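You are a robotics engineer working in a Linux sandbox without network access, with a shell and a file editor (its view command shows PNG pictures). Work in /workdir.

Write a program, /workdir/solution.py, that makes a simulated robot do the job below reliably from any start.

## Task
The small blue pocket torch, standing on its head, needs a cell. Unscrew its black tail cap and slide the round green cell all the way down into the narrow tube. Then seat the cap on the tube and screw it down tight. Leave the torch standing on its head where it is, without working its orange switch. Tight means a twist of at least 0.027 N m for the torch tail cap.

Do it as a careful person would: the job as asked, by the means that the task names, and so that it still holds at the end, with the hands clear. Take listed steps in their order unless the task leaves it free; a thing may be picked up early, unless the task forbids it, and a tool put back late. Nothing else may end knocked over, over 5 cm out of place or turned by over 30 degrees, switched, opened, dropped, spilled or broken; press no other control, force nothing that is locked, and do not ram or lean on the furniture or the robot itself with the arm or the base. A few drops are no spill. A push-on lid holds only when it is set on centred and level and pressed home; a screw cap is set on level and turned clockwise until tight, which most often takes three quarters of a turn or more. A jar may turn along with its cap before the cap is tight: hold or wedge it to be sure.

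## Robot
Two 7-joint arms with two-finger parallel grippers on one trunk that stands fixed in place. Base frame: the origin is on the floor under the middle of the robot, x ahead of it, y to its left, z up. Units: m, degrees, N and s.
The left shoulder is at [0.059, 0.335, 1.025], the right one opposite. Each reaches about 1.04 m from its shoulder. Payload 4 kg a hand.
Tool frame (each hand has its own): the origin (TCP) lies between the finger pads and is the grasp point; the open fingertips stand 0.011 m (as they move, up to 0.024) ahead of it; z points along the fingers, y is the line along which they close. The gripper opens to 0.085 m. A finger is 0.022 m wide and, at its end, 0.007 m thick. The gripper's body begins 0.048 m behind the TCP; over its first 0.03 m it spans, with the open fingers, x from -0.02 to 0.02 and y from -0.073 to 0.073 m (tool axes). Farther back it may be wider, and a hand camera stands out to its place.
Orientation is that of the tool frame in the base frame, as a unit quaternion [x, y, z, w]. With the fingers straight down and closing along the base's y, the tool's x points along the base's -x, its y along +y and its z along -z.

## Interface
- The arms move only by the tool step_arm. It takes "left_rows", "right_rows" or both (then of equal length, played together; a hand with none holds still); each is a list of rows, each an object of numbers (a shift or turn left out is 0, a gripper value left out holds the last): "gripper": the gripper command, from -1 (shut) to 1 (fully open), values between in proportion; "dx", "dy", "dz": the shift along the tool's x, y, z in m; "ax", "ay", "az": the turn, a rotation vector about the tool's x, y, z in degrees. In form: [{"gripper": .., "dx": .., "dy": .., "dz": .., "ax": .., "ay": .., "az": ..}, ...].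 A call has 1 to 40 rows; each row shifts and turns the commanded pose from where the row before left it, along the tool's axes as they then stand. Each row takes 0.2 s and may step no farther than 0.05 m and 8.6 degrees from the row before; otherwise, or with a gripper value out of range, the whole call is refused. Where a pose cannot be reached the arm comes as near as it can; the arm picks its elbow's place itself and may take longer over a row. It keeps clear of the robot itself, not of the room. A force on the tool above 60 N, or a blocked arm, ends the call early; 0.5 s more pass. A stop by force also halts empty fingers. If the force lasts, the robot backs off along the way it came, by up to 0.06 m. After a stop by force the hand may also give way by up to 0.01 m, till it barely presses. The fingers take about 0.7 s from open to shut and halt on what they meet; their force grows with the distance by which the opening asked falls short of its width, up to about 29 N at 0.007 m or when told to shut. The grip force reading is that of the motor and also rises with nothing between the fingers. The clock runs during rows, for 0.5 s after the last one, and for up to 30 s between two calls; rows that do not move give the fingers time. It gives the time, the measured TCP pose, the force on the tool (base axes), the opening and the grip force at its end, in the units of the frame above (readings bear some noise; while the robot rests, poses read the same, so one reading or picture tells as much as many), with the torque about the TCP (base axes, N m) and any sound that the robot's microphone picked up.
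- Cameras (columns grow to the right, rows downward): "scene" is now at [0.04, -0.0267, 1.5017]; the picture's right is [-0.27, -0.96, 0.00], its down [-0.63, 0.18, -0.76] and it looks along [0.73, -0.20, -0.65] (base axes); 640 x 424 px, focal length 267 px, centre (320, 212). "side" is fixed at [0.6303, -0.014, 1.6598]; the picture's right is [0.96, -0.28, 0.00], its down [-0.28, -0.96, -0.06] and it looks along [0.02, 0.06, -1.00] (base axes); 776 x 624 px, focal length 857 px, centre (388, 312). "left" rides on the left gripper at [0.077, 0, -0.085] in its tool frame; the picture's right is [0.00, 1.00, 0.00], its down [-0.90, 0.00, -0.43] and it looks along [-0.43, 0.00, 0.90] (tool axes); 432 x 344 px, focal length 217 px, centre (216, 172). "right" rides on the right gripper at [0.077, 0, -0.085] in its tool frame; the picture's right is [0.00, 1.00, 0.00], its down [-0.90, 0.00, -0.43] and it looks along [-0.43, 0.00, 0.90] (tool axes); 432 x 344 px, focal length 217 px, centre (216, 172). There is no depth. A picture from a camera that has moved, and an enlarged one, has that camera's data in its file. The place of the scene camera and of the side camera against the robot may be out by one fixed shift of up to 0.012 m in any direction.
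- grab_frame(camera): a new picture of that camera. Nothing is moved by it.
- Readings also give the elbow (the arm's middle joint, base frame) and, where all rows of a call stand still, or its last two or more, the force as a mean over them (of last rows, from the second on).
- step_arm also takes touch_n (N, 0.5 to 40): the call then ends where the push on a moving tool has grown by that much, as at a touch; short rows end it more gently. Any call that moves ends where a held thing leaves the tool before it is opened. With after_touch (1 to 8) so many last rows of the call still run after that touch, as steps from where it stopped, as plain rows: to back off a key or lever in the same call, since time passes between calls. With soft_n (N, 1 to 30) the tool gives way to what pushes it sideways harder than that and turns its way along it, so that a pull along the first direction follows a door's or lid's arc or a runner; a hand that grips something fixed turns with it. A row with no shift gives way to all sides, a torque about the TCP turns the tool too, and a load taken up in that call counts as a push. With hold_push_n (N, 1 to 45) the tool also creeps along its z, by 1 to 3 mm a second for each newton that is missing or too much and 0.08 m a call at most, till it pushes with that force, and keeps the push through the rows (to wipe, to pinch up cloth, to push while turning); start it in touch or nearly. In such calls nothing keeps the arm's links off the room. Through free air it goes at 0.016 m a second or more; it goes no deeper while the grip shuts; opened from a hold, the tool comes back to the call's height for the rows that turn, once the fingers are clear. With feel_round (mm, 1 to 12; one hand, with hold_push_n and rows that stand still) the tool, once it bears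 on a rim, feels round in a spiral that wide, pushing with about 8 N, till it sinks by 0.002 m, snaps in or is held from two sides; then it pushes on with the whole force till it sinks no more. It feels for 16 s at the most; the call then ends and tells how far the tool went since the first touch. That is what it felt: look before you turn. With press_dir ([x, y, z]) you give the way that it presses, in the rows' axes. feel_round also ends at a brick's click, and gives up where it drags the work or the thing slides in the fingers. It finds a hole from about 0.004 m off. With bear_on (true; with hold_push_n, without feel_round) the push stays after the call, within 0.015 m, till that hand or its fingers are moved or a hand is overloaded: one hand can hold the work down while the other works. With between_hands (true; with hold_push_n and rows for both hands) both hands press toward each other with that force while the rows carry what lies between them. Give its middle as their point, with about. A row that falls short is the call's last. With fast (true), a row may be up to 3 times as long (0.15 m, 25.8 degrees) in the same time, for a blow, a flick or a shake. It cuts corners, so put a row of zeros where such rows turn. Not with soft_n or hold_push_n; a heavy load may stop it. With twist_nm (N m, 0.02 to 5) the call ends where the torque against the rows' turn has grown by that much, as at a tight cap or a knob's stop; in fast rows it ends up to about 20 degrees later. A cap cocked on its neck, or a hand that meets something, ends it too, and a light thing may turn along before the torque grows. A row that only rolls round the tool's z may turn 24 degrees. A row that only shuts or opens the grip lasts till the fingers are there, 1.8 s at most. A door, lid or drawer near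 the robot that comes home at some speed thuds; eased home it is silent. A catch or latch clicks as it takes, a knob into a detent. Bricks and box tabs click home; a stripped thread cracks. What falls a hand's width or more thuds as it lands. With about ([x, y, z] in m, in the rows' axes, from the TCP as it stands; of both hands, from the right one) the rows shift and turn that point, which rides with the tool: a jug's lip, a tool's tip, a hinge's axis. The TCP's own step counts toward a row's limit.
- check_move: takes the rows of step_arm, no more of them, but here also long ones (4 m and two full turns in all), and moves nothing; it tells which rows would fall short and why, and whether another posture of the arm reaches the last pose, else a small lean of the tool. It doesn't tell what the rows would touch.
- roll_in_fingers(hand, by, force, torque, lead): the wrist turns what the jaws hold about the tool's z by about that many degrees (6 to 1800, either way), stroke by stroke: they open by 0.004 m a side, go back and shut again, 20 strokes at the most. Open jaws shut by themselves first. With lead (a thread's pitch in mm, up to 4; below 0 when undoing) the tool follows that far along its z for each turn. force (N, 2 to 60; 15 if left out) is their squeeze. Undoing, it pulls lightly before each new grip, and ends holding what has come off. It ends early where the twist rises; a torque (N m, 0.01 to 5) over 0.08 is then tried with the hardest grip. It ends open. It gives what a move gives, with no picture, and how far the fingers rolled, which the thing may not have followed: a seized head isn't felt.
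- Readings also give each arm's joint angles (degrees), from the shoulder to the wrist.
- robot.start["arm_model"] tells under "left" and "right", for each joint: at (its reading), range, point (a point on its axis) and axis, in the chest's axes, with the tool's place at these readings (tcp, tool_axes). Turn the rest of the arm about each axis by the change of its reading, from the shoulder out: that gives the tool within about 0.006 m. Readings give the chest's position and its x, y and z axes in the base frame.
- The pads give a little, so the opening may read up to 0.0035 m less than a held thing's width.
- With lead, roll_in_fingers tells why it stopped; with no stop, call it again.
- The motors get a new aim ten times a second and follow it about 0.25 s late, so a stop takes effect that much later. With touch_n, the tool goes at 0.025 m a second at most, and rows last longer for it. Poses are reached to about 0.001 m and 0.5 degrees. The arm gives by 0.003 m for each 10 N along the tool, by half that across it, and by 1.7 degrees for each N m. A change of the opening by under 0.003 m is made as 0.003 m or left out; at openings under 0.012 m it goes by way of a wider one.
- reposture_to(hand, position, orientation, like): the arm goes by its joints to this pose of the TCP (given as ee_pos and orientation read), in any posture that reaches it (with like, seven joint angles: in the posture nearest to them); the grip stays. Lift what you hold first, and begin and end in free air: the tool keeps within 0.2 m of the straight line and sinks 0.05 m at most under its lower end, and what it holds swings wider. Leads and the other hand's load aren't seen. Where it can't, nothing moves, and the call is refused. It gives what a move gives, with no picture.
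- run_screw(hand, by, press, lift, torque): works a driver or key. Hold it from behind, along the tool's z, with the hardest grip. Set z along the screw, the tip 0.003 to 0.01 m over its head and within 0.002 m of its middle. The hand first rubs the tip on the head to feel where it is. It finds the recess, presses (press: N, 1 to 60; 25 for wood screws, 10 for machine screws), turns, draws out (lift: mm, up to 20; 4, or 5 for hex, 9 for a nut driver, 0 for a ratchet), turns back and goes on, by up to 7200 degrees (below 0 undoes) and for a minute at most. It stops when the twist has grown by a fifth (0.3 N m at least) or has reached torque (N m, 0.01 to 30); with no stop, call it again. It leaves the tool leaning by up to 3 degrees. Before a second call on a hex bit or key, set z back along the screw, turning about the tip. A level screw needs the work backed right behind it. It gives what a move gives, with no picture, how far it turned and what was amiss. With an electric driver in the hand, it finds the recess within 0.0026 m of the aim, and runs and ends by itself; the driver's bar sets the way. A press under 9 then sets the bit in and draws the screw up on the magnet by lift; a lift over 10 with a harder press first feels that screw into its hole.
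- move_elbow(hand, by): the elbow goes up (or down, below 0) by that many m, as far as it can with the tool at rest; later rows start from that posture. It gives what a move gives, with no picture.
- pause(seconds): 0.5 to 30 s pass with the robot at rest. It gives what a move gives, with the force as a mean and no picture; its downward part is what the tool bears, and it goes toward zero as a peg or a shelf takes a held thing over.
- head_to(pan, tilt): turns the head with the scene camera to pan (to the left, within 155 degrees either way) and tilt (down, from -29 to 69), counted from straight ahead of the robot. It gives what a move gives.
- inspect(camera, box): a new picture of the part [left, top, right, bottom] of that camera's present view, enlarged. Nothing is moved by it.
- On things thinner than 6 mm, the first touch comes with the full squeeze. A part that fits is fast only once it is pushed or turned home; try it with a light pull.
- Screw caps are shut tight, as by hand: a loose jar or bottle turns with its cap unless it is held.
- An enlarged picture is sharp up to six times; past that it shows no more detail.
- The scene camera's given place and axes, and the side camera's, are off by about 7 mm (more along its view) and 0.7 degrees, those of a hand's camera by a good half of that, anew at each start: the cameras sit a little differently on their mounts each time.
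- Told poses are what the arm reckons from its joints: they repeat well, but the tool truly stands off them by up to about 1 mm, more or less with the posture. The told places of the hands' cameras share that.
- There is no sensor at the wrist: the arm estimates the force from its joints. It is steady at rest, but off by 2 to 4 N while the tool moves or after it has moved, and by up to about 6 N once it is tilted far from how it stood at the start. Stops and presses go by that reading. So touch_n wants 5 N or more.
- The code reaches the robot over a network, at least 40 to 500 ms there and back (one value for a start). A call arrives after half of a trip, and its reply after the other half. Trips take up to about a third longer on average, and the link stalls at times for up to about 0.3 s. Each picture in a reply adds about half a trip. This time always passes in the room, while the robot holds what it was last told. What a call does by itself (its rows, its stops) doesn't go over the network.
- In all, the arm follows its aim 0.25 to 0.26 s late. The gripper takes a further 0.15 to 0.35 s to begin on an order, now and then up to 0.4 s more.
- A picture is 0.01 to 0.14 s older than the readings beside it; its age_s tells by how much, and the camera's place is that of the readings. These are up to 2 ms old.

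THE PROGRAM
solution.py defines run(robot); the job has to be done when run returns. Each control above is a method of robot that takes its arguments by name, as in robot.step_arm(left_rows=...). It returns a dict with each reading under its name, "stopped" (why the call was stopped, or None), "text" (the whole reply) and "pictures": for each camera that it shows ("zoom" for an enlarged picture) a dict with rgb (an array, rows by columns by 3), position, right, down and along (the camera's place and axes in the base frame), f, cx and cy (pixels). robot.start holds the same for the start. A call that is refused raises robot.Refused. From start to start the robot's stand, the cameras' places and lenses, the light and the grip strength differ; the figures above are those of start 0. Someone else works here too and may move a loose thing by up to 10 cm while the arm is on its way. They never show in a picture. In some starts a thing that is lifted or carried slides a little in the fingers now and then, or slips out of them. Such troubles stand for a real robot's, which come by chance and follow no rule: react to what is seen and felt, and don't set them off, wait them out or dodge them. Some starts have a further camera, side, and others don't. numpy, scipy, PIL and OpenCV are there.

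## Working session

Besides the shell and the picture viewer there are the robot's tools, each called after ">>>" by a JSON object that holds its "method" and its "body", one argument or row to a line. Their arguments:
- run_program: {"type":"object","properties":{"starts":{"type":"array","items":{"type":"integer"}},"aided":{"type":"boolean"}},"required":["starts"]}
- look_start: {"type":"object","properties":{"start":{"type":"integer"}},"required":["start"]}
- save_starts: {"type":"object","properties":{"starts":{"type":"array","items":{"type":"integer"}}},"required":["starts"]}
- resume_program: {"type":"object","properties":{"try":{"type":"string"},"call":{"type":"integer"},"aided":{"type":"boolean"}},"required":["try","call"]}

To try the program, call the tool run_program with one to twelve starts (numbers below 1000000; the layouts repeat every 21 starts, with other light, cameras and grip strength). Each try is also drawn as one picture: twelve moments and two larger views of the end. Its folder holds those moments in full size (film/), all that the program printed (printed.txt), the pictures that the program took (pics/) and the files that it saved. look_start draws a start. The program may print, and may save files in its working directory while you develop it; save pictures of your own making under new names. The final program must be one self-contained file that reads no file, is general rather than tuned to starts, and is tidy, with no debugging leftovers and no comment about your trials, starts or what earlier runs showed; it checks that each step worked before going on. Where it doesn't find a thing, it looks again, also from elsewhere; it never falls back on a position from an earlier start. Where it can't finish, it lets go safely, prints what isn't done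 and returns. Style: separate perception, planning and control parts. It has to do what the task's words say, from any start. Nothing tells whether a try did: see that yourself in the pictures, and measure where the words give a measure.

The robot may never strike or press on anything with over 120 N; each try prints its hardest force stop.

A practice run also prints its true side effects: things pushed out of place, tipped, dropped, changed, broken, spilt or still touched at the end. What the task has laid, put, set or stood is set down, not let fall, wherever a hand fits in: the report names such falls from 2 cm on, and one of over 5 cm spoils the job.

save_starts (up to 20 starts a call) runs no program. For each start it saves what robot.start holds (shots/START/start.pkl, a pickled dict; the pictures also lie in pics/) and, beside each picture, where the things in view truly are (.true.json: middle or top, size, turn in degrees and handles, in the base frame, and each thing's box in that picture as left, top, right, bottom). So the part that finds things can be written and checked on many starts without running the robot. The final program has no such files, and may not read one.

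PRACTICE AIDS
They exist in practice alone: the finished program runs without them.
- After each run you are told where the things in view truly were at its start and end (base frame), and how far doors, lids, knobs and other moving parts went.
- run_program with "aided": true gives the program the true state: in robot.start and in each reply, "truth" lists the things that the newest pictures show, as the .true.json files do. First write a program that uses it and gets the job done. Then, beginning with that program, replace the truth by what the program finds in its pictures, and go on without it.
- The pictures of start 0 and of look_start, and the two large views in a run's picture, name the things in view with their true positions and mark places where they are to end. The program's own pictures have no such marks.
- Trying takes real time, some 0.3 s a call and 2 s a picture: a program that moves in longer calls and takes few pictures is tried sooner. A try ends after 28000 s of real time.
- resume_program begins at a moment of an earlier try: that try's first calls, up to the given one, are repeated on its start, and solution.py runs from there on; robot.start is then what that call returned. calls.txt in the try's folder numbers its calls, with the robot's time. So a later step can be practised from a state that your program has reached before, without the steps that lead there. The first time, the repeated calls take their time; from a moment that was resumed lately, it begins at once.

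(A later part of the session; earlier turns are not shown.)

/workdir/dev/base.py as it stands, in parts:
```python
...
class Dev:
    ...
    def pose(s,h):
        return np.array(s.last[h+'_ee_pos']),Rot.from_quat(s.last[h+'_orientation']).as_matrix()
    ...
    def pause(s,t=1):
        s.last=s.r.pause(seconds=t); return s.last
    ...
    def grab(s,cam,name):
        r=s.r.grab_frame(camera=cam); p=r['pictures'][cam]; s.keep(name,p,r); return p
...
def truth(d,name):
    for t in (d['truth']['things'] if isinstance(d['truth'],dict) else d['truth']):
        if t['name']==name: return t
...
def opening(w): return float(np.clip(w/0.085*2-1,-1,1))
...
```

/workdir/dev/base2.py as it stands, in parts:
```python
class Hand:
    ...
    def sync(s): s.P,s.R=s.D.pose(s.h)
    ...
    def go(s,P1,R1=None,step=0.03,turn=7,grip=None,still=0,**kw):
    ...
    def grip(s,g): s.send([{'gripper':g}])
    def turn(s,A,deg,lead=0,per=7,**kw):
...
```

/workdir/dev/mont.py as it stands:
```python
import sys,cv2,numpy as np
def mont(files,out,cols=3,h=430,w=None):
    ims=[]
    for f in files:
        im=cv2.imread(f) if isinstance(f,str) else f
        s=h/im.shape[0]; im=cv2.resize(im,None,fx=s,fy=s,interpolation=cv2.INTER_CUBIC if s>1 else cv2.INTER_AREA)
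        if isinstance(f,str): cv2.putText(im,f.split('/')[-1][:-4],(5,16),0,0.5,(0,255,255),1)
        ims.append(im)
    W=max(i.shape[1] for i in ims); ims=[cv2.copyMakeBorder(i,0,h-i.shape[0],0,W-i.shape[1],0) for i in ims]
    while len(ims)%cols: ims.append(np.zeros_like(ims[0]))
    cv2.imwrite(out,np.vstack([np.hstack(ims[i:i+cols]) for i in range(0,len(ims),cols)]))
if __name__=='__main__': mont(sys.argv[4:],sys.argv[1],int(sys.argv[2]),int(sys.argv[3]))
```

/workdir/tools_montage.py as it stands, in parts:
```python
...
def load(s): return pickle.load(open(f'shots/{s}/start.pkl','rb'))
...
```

View /workdir/start0/pics/000_scene.png

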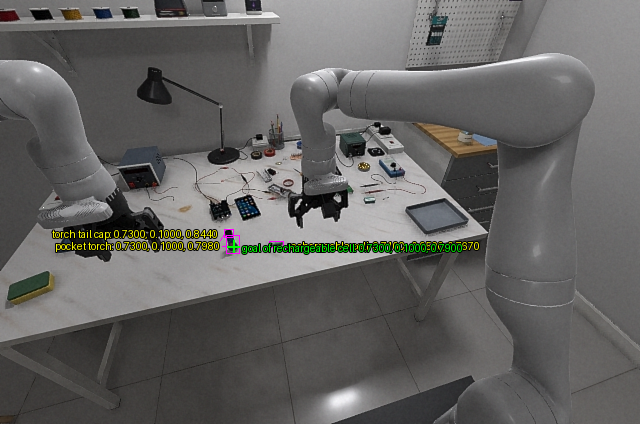

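```bash
cd /workdir; python dev/mont.py viz/m.png 4 344 runs/011_start3/{a_left,b_right,b_rightzoom,c_right,d_right,d_rightzoom,e_left,e_leftzoom,e_right,e_rightzoom,f_leftzoom,g_leftzoom,h_left,h_leftzoom}.png runs/003_start0/{a_scenezoom,a_rightzoom}.png
```

```text
(no output)
```

View /workdir/viz/m.png

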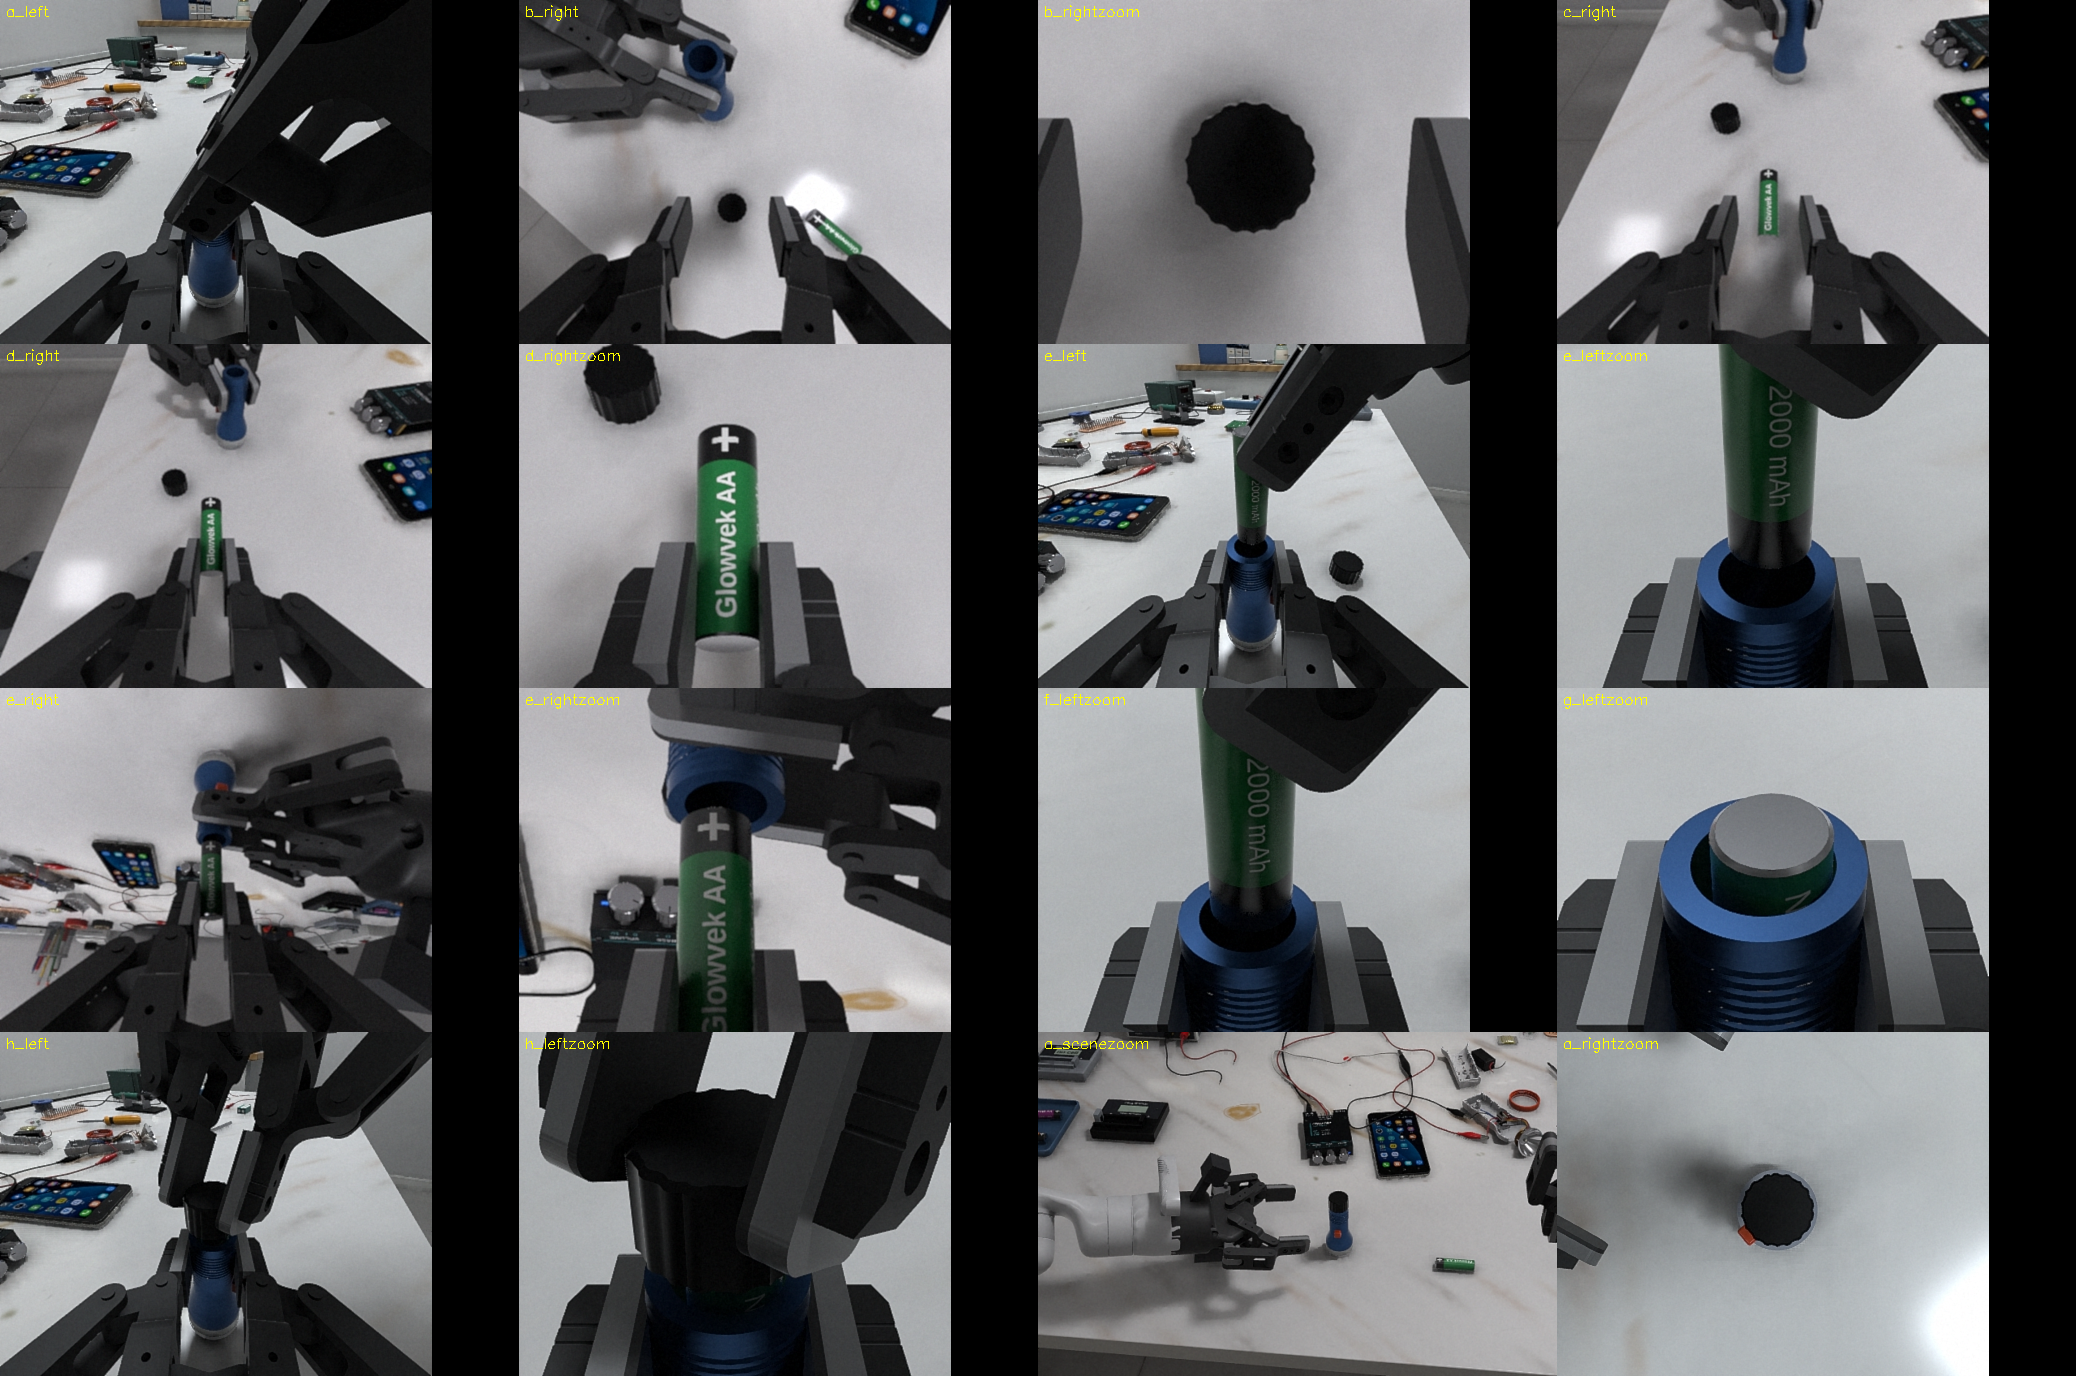

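```bash
cd /workdir; cut -c1-190 runs/013_start3/printed.txt | tail -34; python - <<'E'
import pickle,numpy as np
S=pickle.load(open('shots/0/start.pkl','rb'))
print(S.keys())
for h in ('left','right'): print(h,S['arm_model'][h]['range'])
for k in range(6):
    S=pickle.load(open(f'shots/{k}/start.pkl','rb'))
    from scipy.spatial.transform import Rotation as Rot
    for h in ('left','right'):
        p=S['pictures'][h]; R=Rot.from_quat(S[h+'_orientation']).as_matrix()
        print(k,h,np.round(R.T@(np.array(p['position'])-S[h+'_ee_pos']),4),np.round(R.T@np.array(p['along']),4),p['f'],p['cx'],p['cy'],p['rgb'].shape, S[h+'_ee_pos'])
print({k:v for k,v in p.items() if k!='rgb'})
E
```

```text
   STOP stopped in row 10 (right hand): the force on the tool changed by as much as was asked; the commanded pose now lies on the row's line, as far along as the tool got
[rest] z 0.8666 F [1.6, -0.4, 3.6] Tz -0.01 | L [1.3, -1.6, 0.3] Tz -0.19 | cap (0.846, -62.0) torch -90.0 []
[stroke0 -62.0] z 0.8661 F [2.5, -0.5, -1.8] Tz -0.02 | L [0.8, -1.9, -0.1] Tz -0.3 | cap (0.846, -123.0) torch -90.0 []
[stroke1 -62.3] z 0.8657 F [2.6, 1.2, -0.1] Tz 0.04 | L [1.5, -1.5, 0.4] Tz -0.24 | cap (0.846, 174.0) torch -90.0 []
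   STOP stopped in row 4 (right hand): the torque grew by the amount asked; the commanded pose is now the measured one
[stroke2 -13.0] z 0.8661 F [3.5, -1.7, 2.3] Tz 0.06 | L [1.6, 0.4, 0.1] Tz -0.31 | cap (0.846, 161.0) torch -90.0 []
[stroke3 -62.0] z 0.8652 F [-0.1, -0.5, 1.7] Tz 0.15 | L [0.8, -2.0, 1.7] Tz 0.03 | cap (0.846, 99.0) torch -90.0 []
[stroke4 -62.1] z 0.8651 F [1.7, 1.5, -0.2] Tz -0.1 | L [2.0, -1.9, 1.8] Tz -0.19 | cap (0.845, 37.0) torch -90.0 []
[regrip] z 0.8657 F [1.7, -1.6, 2.5] Tz 0.04 | L [2.0, 0.7, 1.7] Tz -0.27 | cap (0.845, 37.0) torch -90.0 []
[-6.2] z 0.8656 F [-0.5, -0.4, 2.1] Tz -0.16 | L [3.2, -0.2, 1.7] Tz -0.29 | cap (0.845, 31.0) torch -90.0 []
[-6.3] z 0.8658 F [2.7, -0.9, 1.1] Tz 0.11 | L [2.9, -0.1, 1.6] Tz -0.3 | cap (0.845, 25.0) torch -90.0 []
[-6.3] z 0.8657 F [2.4, -2.4, 1.5] Tz 0.14 | L [3.6, 0.1, 0.7] Tz -0.44 | cap (0.845, 19.0) torch -90.0 []
[-6.3] z 0.8654 F [1.6, -1.1, 1.3] Tz 0.06 | L [3.4, -0.1, -0.1] Tz -0.34 | cap (0.845, 13.0) torch -90.0 []
[-6.1] z 0.8653 F [0.1, -0.5, 0.6] Tz 0.08 | L [4.6, 0.8, 0.5] Tz -0.44 | cap (0.845, 7.0) torch -90.0 []
[-6.3] z 0.8655 F [-0.6, -1.9, 0.5] Tz 0.04 | L [4.9, 0.8, 1.1] Tz -0.38 | cap (0.845, 1.0) torch -90.0 []
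[-6.0] z 0.8654 F [0.4, -0.8, 1.2] Tz 0.01 | L [5.4, 1.1, 0.9] Tz -0.32 | cap (0.845, -5.0) torch -90.0 []
[-6.4] z 0.8655 F [0.4, 0.3, 0.7] Tz 0.05 | L [3.7, 0.1, 0.7] Tz -0.08 | cap (0.845, -11.0) torch -90.0 []
[-5.9] z 0.8654 F [0.0, 0.0, -0.1] Tz -0.04 | L [4.0, 0.1, 0.2] Tz -0.03 | cap (0.845, -17.0) torch -90.0 []
[-5.9] z 0.8653 F [1.0, -0.9, 0.9] Tz 0.04 | L [3.0, 0.0, 0.9] Tz -0.25 | cap (0.845, -23.0) torch -90.0 []
[-6.2] z 0.8652 F [0.6, 0.8, 0.0] Tz -0.13 | L [1.4, 0.7, 2.0] Tz 0.0 | cap (0.845, -29.0) torch -90.0 []
[regrip] z 0.8653 F [0.6, -1.7, 2.8] Tz -0.06 | L [0.6, 1.5, 2.2] Tz -0.24 | cap (0.845, -29.0) torch -90.0 []
[-5.9] z 0.8653 F [1.1, -0.7, 2.0] Tz 0.0 | L [0.4, 1.1, 1.1] Tz -0.22 | cap (0.845, -35.0) torch -90.0 []
[-6.0] z 0.8652 F [2.5, 0.5, 1.8] Tz 0.07 | L [-0.1, 1.2, 0.8] Tz -0.19 | cap (0.844, -41.0) torch -90.0 []
[-5.9] z 0.8651 F [3.2, -1.0, 2.4] Tz 0.13 | L [0.1, 1.4, 0.8] Tz -0.2 | cap (0.844, -47.0) torch -91.0 []
[-6.0] z 0.8651 F [4.1, -0.8, 0.1] Tz 0.29 | L [0.1, 1.3, 0.8] Tz -0.21 | cap (0.844, -53.0) torch -91.0 []
[-6.2] z 0.8651 F [1.8, -0.3, 0.8] Tz 0.0 | L [-0.3, 2.0, 1.2] Tz -0.18 | cap (0.844, -59.0) torch -91.0 []
[-5.7] z 0.8655 F [1.1, 1.4, 0.2] Tz 0.04 | L [2.8, 0.8, 1.6] Tz -0.59 | cap (0.845, -65.0) torch -93.0 []
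[-5.7] z 0.8651 F [1.9, 1.2, 1.0] Tz 0.18 | L [2.0, 0.3, 2.6] Tz -0.42 | cap (0.845, -71.0) torch -99.0 []
[-5.6] z 0.8651 F [-0.2, 0.2, 0.6] Tz 0.15 | L [3.6, 1.7, 1.2] Tz -0.5 | cap (0.844, -76.0) torch -104.0 []
[-5.4] z 0.8653 F [-1.0, 1.0, 0.1] Tz 0.29 | L [4.8, -0.1, 2.4] Tz -0.83 | cap (0.845, -78.0) torch -106.0 []
[-5.3] z 0.8653 F [-0.7, 2.2, 0.2] Tz 0.28 | L [5.0, -0.2, 1.7] Tz -0.71 | cap (0.845, -79.0) torch -107.0 []
[-5.4] z 0.8654 F [0.3, 0.2, 1.4] Tz 0.27 | L [2.9, -1.1, 1.8] Tz -0.6 | cap (0.845, -79.0) torch -107.0 []
dict_keys(['stopped', 'text', 'time', 'left_ee_pos', 'left_orientation', 'left_ft_force', 'left_wrist_torque', 'left_width', 'left_gripper_force', 'left_joint angles', 'left_elbow', 'right_ee_pos', 'right_orientation', 'right_ft_force', 'right_wrist_torque', 'right_width', 'right_gripper_force', 'right_joint angles', 'right_elbow', 'chest position', 'chest axes', 'head pan, tilt', 'pictures', 'arm_model'])
left [[-175.0, 175.0], [-126.0, 126.0], [-175.0, 175.0], [2.0, 145.0], [-175.0, 175.0], [-117.0, 117.0], [-175.0, 175.0]]
right [[-175.0, 175.0], [-126.0, 126.0], [-175.0, 175.0], [2.0, 145.0], [-175.0, 175.0], [-117.0, 117.0], [-175.0, 175.0]]
0 left [ 0.0772  0.0008 -0.0845] [-0.4314 -0.0016  0.9022] 217.0 216.0 172.0 (344, 432, 3) [0.4848, 0.2465, 1.0764]
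0 right [ 0.0759 -0.0003 -0.0852] [-0.4311 -0.0012  0.9023] 217.0 216.0 172.0 (344, 432, 3) [0.5196, -0.159, 1.032]
1 left [ 0.0762 -0.0003 -0.0847] [-0.4288  0.0016  0.9034] 217.0 216.0 172.0 (344, 432, 3) [0.4719, 0.2694, 1.0331]
1 right [ 0.0766 -0.0005 -0.0854] [-4.303e-01  2.000e-04  9.026e-01] 217.0 216.0 172.0 (344, 432, 3) [0.4454, -0.1145, 1.0782]
2 left [ 0.0771  0.0004 -0.0843] [-0.4285 -0.001   0.9036] 217.0 216.0 172.0 (344, 432, 3) [0.4844, 0.2458, 1.0826]
2 right [ 0.0763  0.0006 -0.085 ] [-0.43    0.      0.9028] 217.0 216.0 172.0 (344, 432, 3) [0.4281, -0.1674, 1.0994]
3 left [ 0.077   0.0009 -0.0846] [-4.276e-01 -9.000e-04  9.041e-01] 217.0 216.0 172.0 (344, 432, 3) [0.4901, 0.2349, 1.0343]
3 right [ 0.0765  0.0003 -0.0854] [-4.288e-01 -4.000e-04  9.035e-01] 217.0 216.0 172.0 (344, 432, 3) [0.5275, -0.1298, 1.0279]
4 left [ 0.076  -0.0005 -0.0846] [-4.304e-01  5.000e-04  9.027e-01] 217.0 216.0 172.0 (344, 432, 3) [0.4735, 0.2668, 1.0645]
4 right [ 0.0773 -0.0007 -0.0852] [-0.4303 -0.0014  0.9027] 217.0 216.0 172.0 (344, 432, 3) [0.5166, -0.1683, 1.0156]
5 left [ 0.076   0.0002 -0.0846] [-0.4318 -0.0025  0.9019] 217.0 216.0 172.0 (344, 432, 3) [0.4212, 0.1838, 1.1009]
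5 right [ 0.0766 -0.0007 -0.0849] [-0.4327 -0.0016  0.9015] 217.0 216.0 172.0 (344, 432, 3) [0.4279, -0.168, 1.1061]
{'position': array([ 0.3513, -0.1687,  1.191 ]), 'right': array([ 5.0e-04,  1.0e+00, -1.6e-03]), 'down': array([9.015e-01, 3.000e-04, 4.327e-01]), 'along': array([ 0.4327, -0.0016, -0.9015]), 'f': 217.0, 'cx': 216.0, 'cy': 172.0, 'age_s': 0.027}
```

```bash
cd /workdir; cat > dev/e9.py <<'E'
def b2(D,tag):
    L=D.last; c=truth(L,'torch tail cap'); t=truth(L,'pocket torch'); R=D.pose('right')[1]
    print(f"[{tag}] z {L['right_ee_pos'][2]} F {L['right_ft_force']} T7 {np.dot(L['right_wrist_torque'],R[:,2]):.2f} w {L['right_width']} cap {c and (c['centre'],c['yaw'],c['tilt'])} torch {t and t['yaw']}", [l[:60] for l in L['text'].split('\n') if not l.startswith(('left','right','time','chest','head','stopped'))])
def run(robot):
    D=Dev(robot); Rh=Hand(D,'right'); A=np.array([0.7298,0.0998,0.845])
    Rh.go(Rh.P+[-0.0008,0.0005,0],still=2)
    P0,R0=Rh.P.copy(),Rh.R.copy(); fw=np.array([np.cos(np.radians(75)),np.sin(np.radians(75)),0]); cc=A+[0,0,0.007]
    for off,tilt in [(0,0),(1.5,0),(0,4),(-2.5,0),(0,-8),(3.5,0),(0,12)]:
        print('=== off',off,'tilt',tilt)
        Q=Rot.from_rotvec(R0[:,1]*np.radians(tilt)).as_matrix()
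        Rh.go(cc+Q@(P0-cc)+fw*off/1000+[0,0,0.002],Q@R0,still=2); b2(D,'over')
        Rh.go(Rh.P-[0,0,0.014],step=0.001,touch_n=5); D.pause(0.6); b2(D,'touch'); Rh.sync()
        Rh.grip(opening(0.034)); b2(D,'open')
        D.grab('left',f'o{off}_{tilt}')
        Rh.go(P0-[0,0,0.0062],R0,still=1); Rh.grip(-1); b2(D,'regrip')
        Rh.turn(A,-60,per=6); b2(D,'turned')
        Rh.go(Rh.P+[0,0,0.003],still=2); b2(D,'pull')
        Rh.go(Rh.P-[0,0,0.003]); Rh.turn(A,66,per=6); Rh.go(Rh.P+[0,0,0.006],step=0.002,still=1); b2(D,'off')
        Rh.go(P0,R0)
        if D.last['right_width']<0.01: break
E
cat dev/base.py dev/base2.py dev/e9.py > solution.py
```

```text
(no output)
```

>>> {"method": "resume_program", "body": {
  "try": "011_start3",
  "call": 72,
  "aided": true
}}

```text
start 3: the program ran to its end; ended at 284 s after 92 calls; force stops 0; side effects: pocket torch is still touched; pocket torch/cap is still touched; picture: runs/016_start3/film.png
truly, at the start (base frame, m): pocket torch middle [0.73, 0.1, 0.798], turned -90.0 degrees; rechargeable cell middle [0.71, -0.05, 0.767], turned 90.0 degrees; pocket torch tube top [0.73, 0.1, 0.79], turned -90.0 degrees; torch tail cap middle [0.73, 0.1, 0.844], turned -90.0 degrees; pocket torch switch middle [0.715, 0.1, 0.802], slid to -0.0 (shut 0.0, open 0.006)
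truly, at the end (base frame, m): pocket torch middle [0.73, 0.1, 0.798], turned -92.0 degrees; pocket torch tube top [0.73, 0.1, 0.79], turned -92.0 degrees; pocket torch switch middle [0.715, 0.101, 0.803], slid to -0.0 (shut 0.0, open 0.006); torch tail cap middle [0.732, 0.108, 0.852], turned -65.0 degrees; treble knob middle [0.899, 0.152, 0.771], turned to 50.0 degrees (shut -135.0, open 135.0); bass knob middle [0.904, 0.133, 0.771], turned to -0.0 degrees (shut -135.0, open 135.0); volume knob middle [0.908, 0.114, 0.771], turned to 70.0 degrees (shut 0.0, open 270.0); amplifier middle [0.957, 0.145, 0.77], turned 102.0 degrees; phone middle [0.951, 0.036, 0.764], turned -78.0 degrees; red clip jaw middle [0.98, -0.079, 0.767], turned to -0.0 degrees (shut 0.0, open 14.0); red clip middle [0.979, -0.079, 0.764], turned 164.0 degrees; black test lead middle [1.05, 0.054, 0.765]; small black clip jaw middle [1.035, -0.057, 0.767], turned to -0.0 degrees (shut 0.0, open 14.0); torch reflector middle [0.961, -0.157, 0.777], turned -58.0 degrees; small black clip middle [1.034, -0.057, 0.764], turned 140.0 degrees; torch switch board middle [1.02, -0.112, 0.773], turned -146.0 degrees
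truly, parts that move: pocket torch switch slides from 0 (shut) to 6 (open) mm: -0 at the start, -0 to -0 on the way, -0 at the end; treble knob turns from -135 (shut) to 135 (open) degrees: 50 at the start, 50 to 50 on the way, 50 at the end; bass knob turns from -135 (shut) to 135 (open) degrees: -0 at the start, -0 to -0 on the way, -0 at the end; volume knob turns from 0 (shut) to 270 (open) degrees: 70 at the start, 70 to 70 on the way, 70 at the end; red clip jaw turns from 0 (shut) to 14 (open) degrees: -0 at the start, -0 to -0 on the way, -0 at the end; small black clip jaw turns from 0 (shut) to 14 (open) degrees: -0 at the start, -0 to -0 on the way, -0 at the end
uch] z 0.8687 F [3.6, -3.1, 3.2] T7 -0.02 w 0.0251 cap ([0.729, 0.098, 0.85], -61.0, 8) torch -92.0 []
[open] z 0.8685 F [2.8, -2.7, 2.3] T7 0.14 w 0.0338 cap ([0.73, 0.099, 0.846], -72.0, 1) torch -92.0 []
[regrip] z 0.8653 F [0.8, -0.5, 2.5] T7 0.29 w 0.0247 cap ([0.73, 0.1, 0.846], -72.0, 1) torch -92.0 []
[turned] z 0.8648 F [0.4, -0.6, 1.3] T7 -0.03 w 0.0247 cap ([0.73, 0.099, 0.846], -132.0, 1) torch -92.0 []
[pull] z 0.8661 F [0.2, -0.7, -3.0] T7 0.00 w 0.0247 cap ([0.73, 0.099, 0.847], -132.0, 1) torch -92.0 []
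[off] z 0.8703 F [0.8, -1.6, 1.6] T7 0.19 w 0.0247 cap ([0.73, 0.099, 0.851], -66.0, 1) torch -92.0 []
=== off 3.5 tilt 0
[over] z 0.8732 F [2.5, -3.1, 2.0] T7 0.32 w 0.0247 cap ([0.731, 0.103, 0.854], -72.0, 1) torch -92.0 []
   STOP stopped in row 11 (right hand): the force on the tool changed by as much as was asked; the commanded pose now lies on the row's line, as far along as the tool got
[touch] z 0.8674 F [2.1, -2.4, 3.4] T7 0.22 w 0.0247 cap ([0.731, 0.103, 0.849], -72.0, 1) torch -92.0 []
[open] z 0.8674 F [2.0, -2.4, 3.2] T7 0.23 w 0.0334 cap ([0.734, 0.108, 0.845], -69.0, 24) torch -92.0 []
[regrip] z 0.8656 F [2.5, -1.4, 1.6] T7 0.19 w 0.0247 cap ([0.732, 0.109, 0.845], -68.0, 31) torch -92.0 []
[turned] z 0.8657 F [2.6, 0.2, 0.5] T7 0.11 w 0.0247 cap ([0.739, 0.102, 0.845], -128.0, 30) torch -92.0 []
[pull] z 0.8686 F [2.5, 0.2, -0.5] T7 0.24 w 0.0247 cap ([0.739, 0.102, 0.848], -128.0, 30) torch -92.0 []
[off] z 0.8715 F [3.0, -2.2, 1.5] T7 0.25 w 0.0247 cap ([0.732, 0.109, 0.851], -62.0, 30) torch -92.0 []
=== off 0 tilt 12
[over] z 0.8716 F [2.5, -0.5, 2.3] T7 0.29 w 0.0247 cap ([0.732, 0.109, 0.854], -71.0, 18) torch -92.0 []
   STOP stopped in row 14 (right hand): the force on the tool changed by as much as was asked; the commanded pose now lies on the row's line, as far along as the tool got
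[touch] z 0.8637 F [2.5, -0.2, 3.0] T7 0.13 w 0.0247 cap ([0.732, 0.109, 0.846], -71.0, 18) torch -92.0 []
[open] z 0.8636 F [2.3, -0.1, 1.8] T7 0.17 w 0.0346 cap ([0.732, 0.109, 0.845], -66.0, 29) torch -92.0 []
[regrip] z 0.8654 F [1.5, -1.1, 1.8] T7 0.09 w 0.0247 cap ([0.732, 0.108, 0.845], -64.0, 30) torch -92.0 []
[turned] z 0.866 F [1.3, -1.6, 0.8] T7 0.07 w 0.0247 cap ([0.738, 0.102, 0.846], -124.0, 30) torch -92.0 []
[pull] z 0.8681 F [1.3, -1.3, -0.1] T7 0.26 w 0.0247 cap ([0.738, 0.102, 0.848], -124.0, 30) torch -92.0 []
[off] z 0.8718 F [2.1, -0.7, 0.3] T7 0.29 w 0.0247 cap ([0.731, 0.108, 0.851], -58.0, 30) torch -92.0 []
```

```bash
cd /workdir; grep -v STOP runs/016_start3/printed.txt | cut -c1-150 | head -42; cd runs/016_start3; python ../../dev/mont.py ../../viz/m.png 4 344 o0_0.png o1.5_0.png o0_4.png o-2.5_0.png o0_-8.png o3.5_0.png o0_12.png
```

```text
=== off 0 tilt 0
[over] z 0.8739 F [0.5, -0.1, 0.7] T7 0.14 w 0.0251 cap ([0.73, 0.099, 0.854], -61.0, 0) torch -90.0 []
[touch] z 0.8666 F [2.8, -1.2, 4.1] T7 0.14 w 0.0251 cap ([0.73, 0.1, 0.846], -62.0, 0) torch -90.0 []
[open] z 0.8665 F [2.5, -1.5, 4.1] T7 0.15 w 0.0338 cap ([0.73, 0.1, 0.846], -62.0, 0) torch -90.0 []
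[regrip] z 0.8657 F [2.0, -1.1, 3.0] T7 0.22 w 0.0251 cap ([0.73, 0.1, 0.846], -62.0, 0) torch -90.0 []
[turned] z 0.8653 F [0.7, -0.3, 0.3] T7 0.28 w 0.0251 cap ([0.73, 0.1, 0.846], -122.0, 0) torch -90.0 []
[pull] z 0.8666 F [1.4, -0.6, -3.3] T7 0.20 w 0.0251 cap ([0.73, 0.099, 0.847], -122.0, 0) torch -90.0 []
[off] z 0.871 F [0.3, -1.0, 2.5] T7 0.25 w 0.0251 cap ([0.73, 0.099, 0.852], -56.0, 0) torch -90.0 []
=== off 1.5 tilt 0
[over] z 0.8732 F [1.9, -0.9, 2.0] T7 0.21 w 0.0251 cap ([0.73, 0.101, 0.854], -62.0, 0) torch -90.0 []
[touch] z 0.8681 F [1.0, -2.3, 1.9] T7 0.09 w 0.0251 cap ([0.73, 0.101, 0.848], -62.0, 0) torch -90.0 []
[open] z 0.8681 F [0.9, -2.4, 2.3] T7 0.12 w 0.0338 cap ([0.73, 0.1, 0.846], -61.0, 0) torch -91.0 []
[regrip] z 0.8652 F [2.1, -2.5, 0.7] T7 0.21 w 0.0251 cap ([0.73, 0.1, 0.846], -60.0, 0) torch -91.0 []
[turned] z 0.8647 F [2.5, -1.4, 1.5] T7 0.08 w 0.0251 cap ([0.73, 0.1, 0.846], -120.0, 0) torch -91.0 []
[pull] z 0.8663 F [2.5, -0.9, -2.2] T7 0.16 w 0.0251 cap ([0.73, 0.1, 0.848], -120.0, 0) torch -91.0 []
[off] z 0.8708 F [1.3, -0.4, 0.9] T7 0.34 w 0.0251 cap ([0.729, 0.099, 0.852], -55.0, 0) torch -91.0 []
=== off 0 tilt 4
[over] z 0.8729 F [0.1, -1.4, 3.3] T7 0.15 w 0.0251 cap ([0.729, 0.099, 0.854], -60.0, 4) torch -91.0 []
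[touch] z 0.865 F [2.0, -1.6, 3.7] T7 0.17 w 0.0251 cap ([0.73, 0.1, 0.846], -60.0, 0) torch -91.0 []
[open] z 0.865 F [2.0, -1.4, 3.4] T7 0.16 w 0.0338 cap ([0.73, 0.1, 0.846], -60.0, 0) torch -91.0 []
[regrip] z 0.8652 F [1.7, -1.6, 2.5] T7 0.26 w 0.0251 cap ([0.73, 0.1, 0.846], -60.0, 0) torch -91.0 []
[turned] z 0.865 F [3.0, -0.5, 0.9] T7 0.25 w 0.0251 cap ([0.73, 0.099, 0.846], -121.0, 0) torch -91.0 []
[pull] z 0.8662 F [2.9, 0.3, -1.4] T7 0.23 w 0.0251 cap ([0.73, 0.1, 0.848], -120.0, 0) torch -91.0 []
[off] z 0.8714 F [0.0, -1.2, 1.9] T7 0.21 w 0.0251 cap ([0.73, 0.1, 0.852], -55.0, 0) torch -91.0 []
=== off -2.5 tilt 0
[over] z 0.873 F [1.4, 0.6, 1.0] T7 0.19 w 0.0251 cap ([0.729, 0.097, 0.854], -61.0, 0) torch -91.0 []
[touch] z 0.8656 F [1.4, -0.9, 3.3] T7 0.12 w 0.0251 cap ([0.729, 0.097, 0.846], -61.0, 0) torch -91.0 []
[open] z 0.8656 F [1.5, -0.8, 3.1] T7 0.11 w 0.0338 cap ([0.729, 0.097, 0.846], -61.0, 0) torch -91.0 []
[regrip] z 0.8652 F [1.0, -2.1, 1.0] T7 0.18 w 0.0251 cap ([0.729, 0.097, 0.846], -61.0, 1) torch -91.0 []
[turned] z 0.8647 F [3.8, 1.6, 2.1] T7 -0.03 w 0.0251 cap ([0.729, 0.099, 0.846], -121.0, 1) torch -92.0 []
[pull] z 0.8656 F [4.5, 2.6, 0.9] T7 -0.03 w 0.0251 cap ([0.729, 0.098, 0.847], -121.0, 1) torch -92.0 []
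[off] z 0.8711 F [0.3, 0.5, 0.6] T7 0.26 w 0.0251 cap ([0.73, 0.097, 0.852], -55.0, 1) torch -92.0 []
=== off 0 tilt -8
[over] z 0.8734 F [1.1, -1.8, 1.9] T7 0.06 w 0.0251 cap ([0.729, 0.097, 0.854], -61.0, 8) torch -92.0 []
[touch] z 0.8687 F [3.6, -3.1, 3.2] T7 -0.02 w 0.0251 cap ([0.729, 0.098, 0.85], -61.0, 8) torch -92.0 []
[open] z 0.8685 F [2.8, -2.7, 2.3] T7 0.14 w 0.0338 cap ([0.73, 0.099, 0.846], -72.0, 1) torch -92.0 []
[regrip] z 0.8653 F [0.8, -0.5, 2.5] T7 0.29 w 0.0247 cap ([0.73, 0.1, 0.846], -72.0, 1) torch -92.0 []
[turned] z 0.8648 F [0.4, -0.6, 1.3] T7 -0.03 w 0.0247 cap ([0.73, 0.099, 0.846], -132.0, 1) torch -92.0 []
[pull] z 0.8661 F [0.2, -0.7, -3.0] T7 0.00 w 0.0247 cap ([0.73, 0.099, 0.847], -132.0, 1) torch -92.0 []
[off] z 0.8703 F [0.8, -1.6, 1.6] T7 0.19 w 0.0247 cap ([0.73, 0.099, 0.851], -66.0, 1) torch -92.0 []
=== off 3.5 tilt 0
[over] z 0.8732 F [2.5, -3.1, 2.0] T7 0.32 w 0.0247 cap ([0.731, 0.103, 0.854], -72.0, 1) torch -92.0 []
```

View /workdir/viz/m.png

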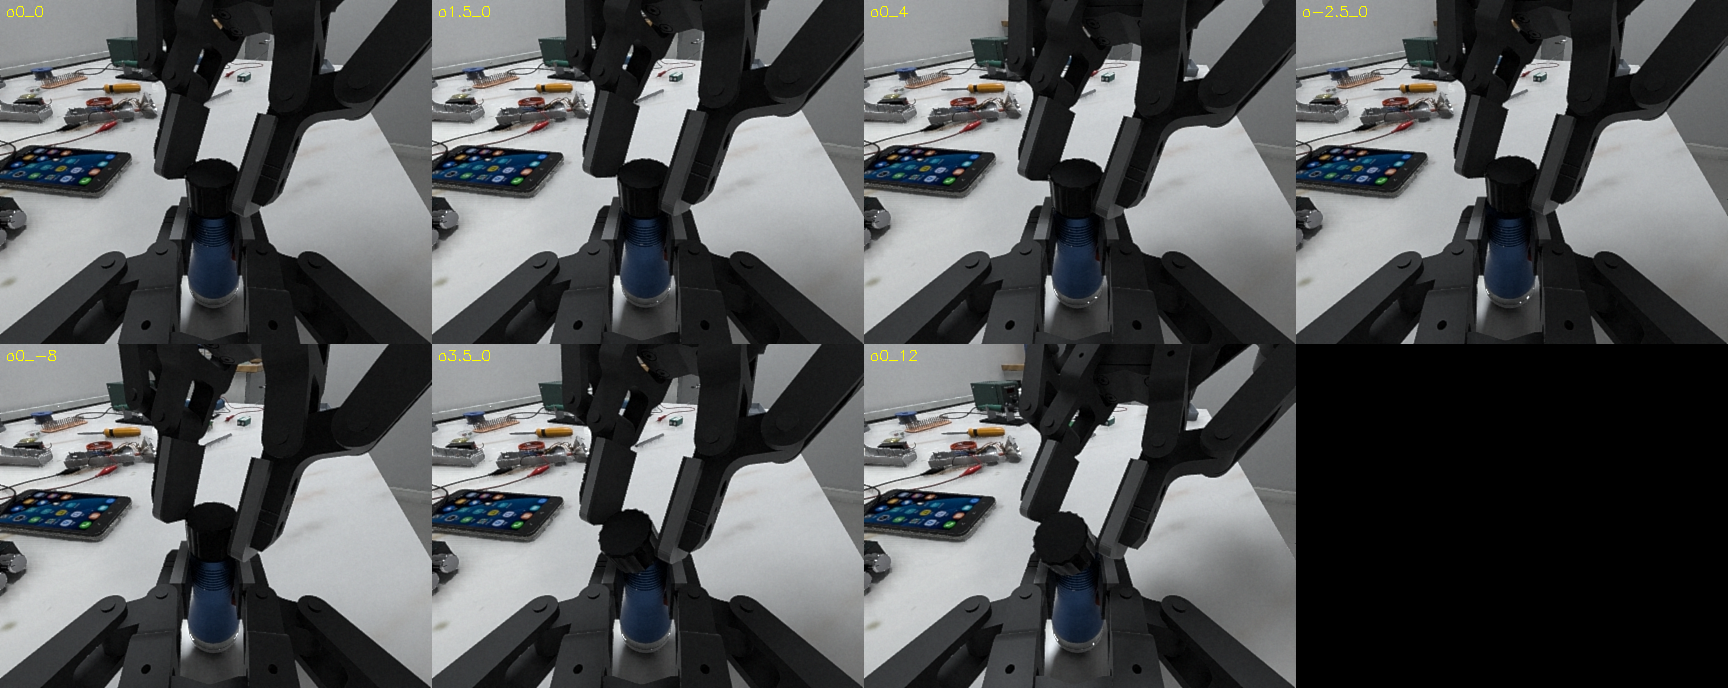

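```bash
cd /workdir; python - <<'E'
import pickle,numpy as np,glob,cv2
from scipy.spatial.transform import Rotation as Rot
np.set_printoptions(precision=4,suppress=True)
for run in ('011_start3','006_start0'):
  for f in sorted(glob.glob(f'runs/{run}/*.pkl')):
    if 'zoom' in f: continue
    d=pickle.load(open(f,'rb')); p=d['pic']; h='left' if 'left' in f else 'right'; L=d['last']
    R=Rot.from_quat(L[h+'_orientation']).as_matrix()
    print(f,R.T@(p['position']-L[h+'_ee_pos']),R.T@p['along'],R.T@p['right'])
ims=[]
for k in range(12):
    for h in ('left','right'):
        im=cv2.imread(f'shots/{k}/pics/000_{h}.png')[190:260,116:316]; ims.append(cv2.resize(im,None,fx=2,fy=2))
cv2.imwrite('viz/m.png',np.vstack([np.hstack(ims[i:i+4]) for i in range(0,24,4)]))
E
```

```text
runs/011_start3/a_left.pkl [ 0.0766 -0.0002 -0.0853] [-0.4301  0.0019  0.9028] [ 0.0027  1.     -0.0008]
runs/011_start3/b_right.pkl [ 0.0779  0.0004 -0.0846] [-0.432  -0.0013  0.9019] [0.0002 1.     0.0015]
runs/011_start3/c_right.pkl [ 0.0779  0.0004 -0.0844] [-0.4313 -0.0019  0.9022] [-0.0005  1.      0.0019]
runs/011_start3/d_right.pkl [ 0.0774  0.0011 -0.0848] [-0.4293 -0.0033  0.9031] [-0.0013  1.      0.0032]
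runs/011_start3/e_left.pkl [ 0.0765 -0.0002 -0.0853] [-0.43    0.0018  0.9029] [ 0.0027  1.     -0.0008]
runs/011_start3/e_right.pkl [ 0.0759  0.0001 -0.0848] [-0.4289  0.0003  0.9034] [0.0011 1.     0.0002]
runs/011_start3/f_left.pkl [ 0.0765 -0.0002 -0.0853] [-0.4303  0.0017  0.9027] [ 0.0026  1.0001 -0.0007]
runs/011_start3/g_left.pkl [ 0.0765 -0.0001 -0.0853] [-0.43    0.0018  0.9029] [ 0.0025  1.     -0.0008]
runs/011_start3/h_left.pkl [ 0.0765  0.     -0.0852] [-0.4316 -0.0001  0.9021] [0.0024 1.     0.0011]
runs/006_start0/a_left.pkl [ 0.0764 -0.0007 -0.085 ] [-0.4285  0.0022  0.9036] [ 0.0005  1.     -0.0023]
runs/006_start0/b_right.pkl [ 0.0774  0.0009 -0.0849] [-0.4303  0.002   0.9027] [-0.0003  1.     -0.0022]
runs/006_start0/c_right.pkl [ 0.0774  0.0007 -0.0852] [-0.4317 -0.0001  0.902 ] [0.0007 1.     0.0004]
runs/006_start0/d_right.pkl [ 0.0771  0.0012 -0.0854] [-0.4319  0.0003  0.9019] [0.001 1.    0.   ]
runs/006_start0/e_left.pkl [ 0.0768 -0.0006 -0.085 ] [-0.4295  0.0006  0.9032] [-0.0007  1.     -0.001 ]
runs/006_start0/e_right.pkl [ 0.0762  0.0003 -0.0848] [-0.4317 -0.002   0.902 ] [-0.0011  1.      0.0018]
runs/006_start0/f_left.pkl [ 0.0769 -0.0007 -0.085 ] [-0.4298  0.0014  0.903 ] [-0.0011  1.     -0.0022]
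runs/006_start0/g_left.pkl [ 0.0767 -0.0008 -0.085 ] [-0.4286  0.0022  0.9035] [ 0.0005  1.     -0.0023]
runs/006_start0/h_left.pkl [ 0.0767 -0.0008 -0.085 ] [-0.4284  0.0022  0.9036] [ 0.0006  1.     -0.0022]
```

View /workdir/viz/m.png

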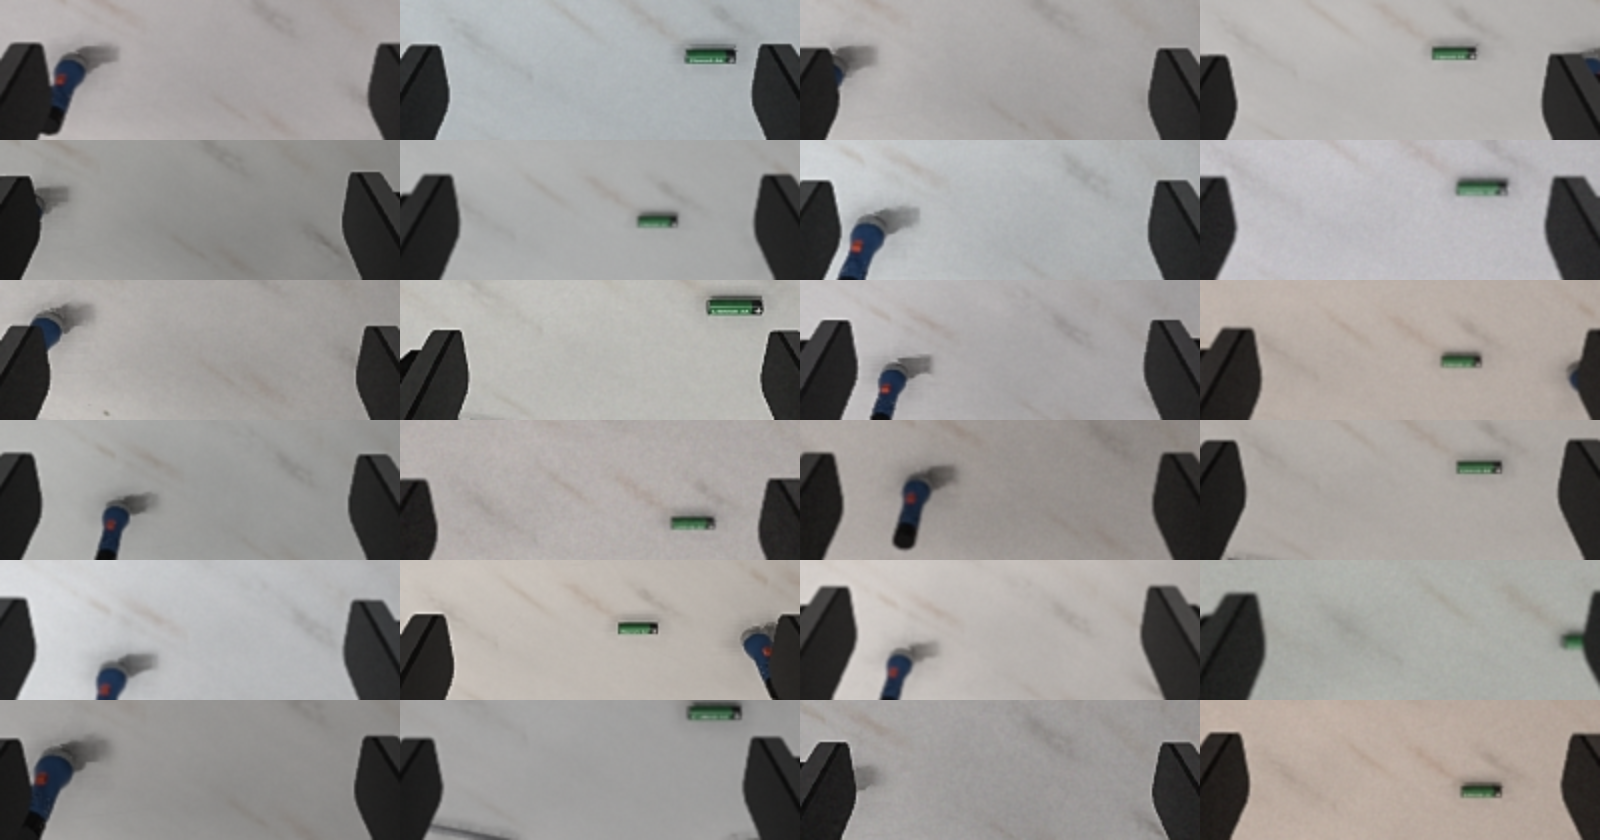

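```bash
cd /workdir; python - <<'E'
import pickle,numpy as np,glob,cv2,sys
sys.path.insert(0,'dev'); import kin
from scipy.spatial.transform import Rotation as Rot
np.set_printoptions(precision=2,suppress=True)
s,c=0.4305,0.9026
M=np.array([[0,1,0],[-c,0,-s],[-s,0,c]]).T
for run in ('011_start3','006_start0','003_start0','004_start0'):
  for f in sorted(glob.glob(f'runs/{run}/*.pkl')):
    if 'zoom' in f or 'scene' in f or 'side' in f: continue
    d=pickle.load(open(f,'rb')); p=d['pic']; h='left' if 'left' in f else 'right'; L=d['last']
    R=Rot.from_quat(L[h+'_orientation']).as_matrix()
    Rc=np.c_[p['right'],p['down'],p['along']]@M.T
    P=p['position']-Rc@[0.077,0,-0.085]
    print(f,np.array(L[h+'_ee_pos'])*1000,(P-L[h+'_ee_pos'])*1000,np.degrees(Rot.from_matrix(Rc@R.T).as_rotvec()))
E
```

```text
runs/011_start3/a_left.pkl [726.3 109.4 821.5] [-0.22  0.3  -0.34] [-0.08  0.14 -0.02]
runs/011_start3/b_right.pkl [665.4  25.3 846.5] [0.79 0.3  0.11] [-0.01  0.12  0.05]
runs/011_start3/c_right.pkl [710.7 -82.1 803.5] [0.22 0.96 0.38] [-0.05  0.09  0.07]
runs/011_start3/d_right.pkl [710.1 -82.2 833. ] [0.71 0.52 0.28] [0.08 0.16 0.1 ]
runs/011_start3/e_left.pkl [726.3 109.4 821.6] [-0.21  0.3  -0.43] [-0.09  0.14 -0.02]
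runs/011_start3/e_right.pkl [714.3  93.2 897.1] [0.89 0.45 0.31] [-0.08  0.08  0.05]
runs/011_start3/f_left.pkl [726.3 109.4 821.6] [-0.21  0.33 -0.46] [-0.07  0.14 -0.01]
runs/011_start3/g_left.pkl [726.3 109.4 821.6] [-0.3   0.3  -0.43] [-0.08  0.13 -0.02]
runs/011_start3/h_left.pkl [726.3 109.3 821.6] [-0.2   0.28 -0.52] [0.02 0.14 0.09]
runs/006_start0/a_left.pkl [726.  109.3 821.4] [ 0.43  0.05 -0.41] [-0.13  0.01 -0.12]
runs/006_start0/b_right.pkl [666.   25.8 846.5] [ 1.   -0.52  0.09] [-0.07 -0.08 -0.07]
runs/006_start0/c_right.pkl [710.3 -81.3 803. ] [ 0.76 -0.11  0.43] [-0.08 -0.02  0.04]
runs/006_start0/d_right.pkl [710.4 -81.3 832.8] [ 1.3  -0.42  0.22] [-0.09 -0.04  0.04]
runs/006_start0/e_left.pkl [726.1 109.4 821.1] [ 0.53  0.06 -0.12] [-0.06 -0.05 -0.06]
runs/006_start0/e_right.pkl [714.3  94.4 897.8] [ 0.87 -0.11  0.06] [-0.09 -0.03 -0.1 ]
runs/006_start0/f_left.pkl [726.2 109.4 821.1] [ 0.58  0.12 -0.09] [-0.03 -0.05 -0.13]
runs/006_start0/g_left.pkl [726.2 109.6 821.1] [ 0.63  0.06 -0.11] [-0.13  0.01 -0.12]
runs/006_start0/h_left.pkl [726.2 109.6 821.1] [ 0.63  0.05 -0.1 ] [-0.14  0.01 -0.12]
runs/003_start0/a_left.pkl [710.1 154.5 831.3] [ 0.14  0.01 -0.77] [-0.15  0.01  0.01]
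runs/003_start0/a_right.pkl [713.9  80.8 993.2] [ 1.01 -0.09  0.59] [-0.07 -0.19 -0.01]
runs/003_start0/b_right.pkl [ 710.5 -107.   823.1] [ 0.87 -0.56  0.01] [-0.23 -0.03 -0.09]
runs/004_start0/a_left.pkl [726.8 109.8 823.2] [ 0.29 -0.11 -0.19] [-0.06 -0.06 -0.05]
runs/004_start0/b_left.pkl [725.8 109.3 822.9] [ 0.51  0.3  -0.18] [-0.05 -0.09 -0.07]
runs/004_start0/c_left.pkl [725.8 109.5 822.9] [ 0.41  0.28 -0.16] [-0.13 -0.04  0.01]
runs/004_start0/c_right.pkl [724.1  99.  864.2] [ 0.8  -0.32  0.14] [-0.06 -0.11  0.  ]
runs/004_start0/d_left.pkl [725.6 109.  822.9] [ 0.43  0.24 -0.2 ] [-0.06 -0.07 -0.06]
```

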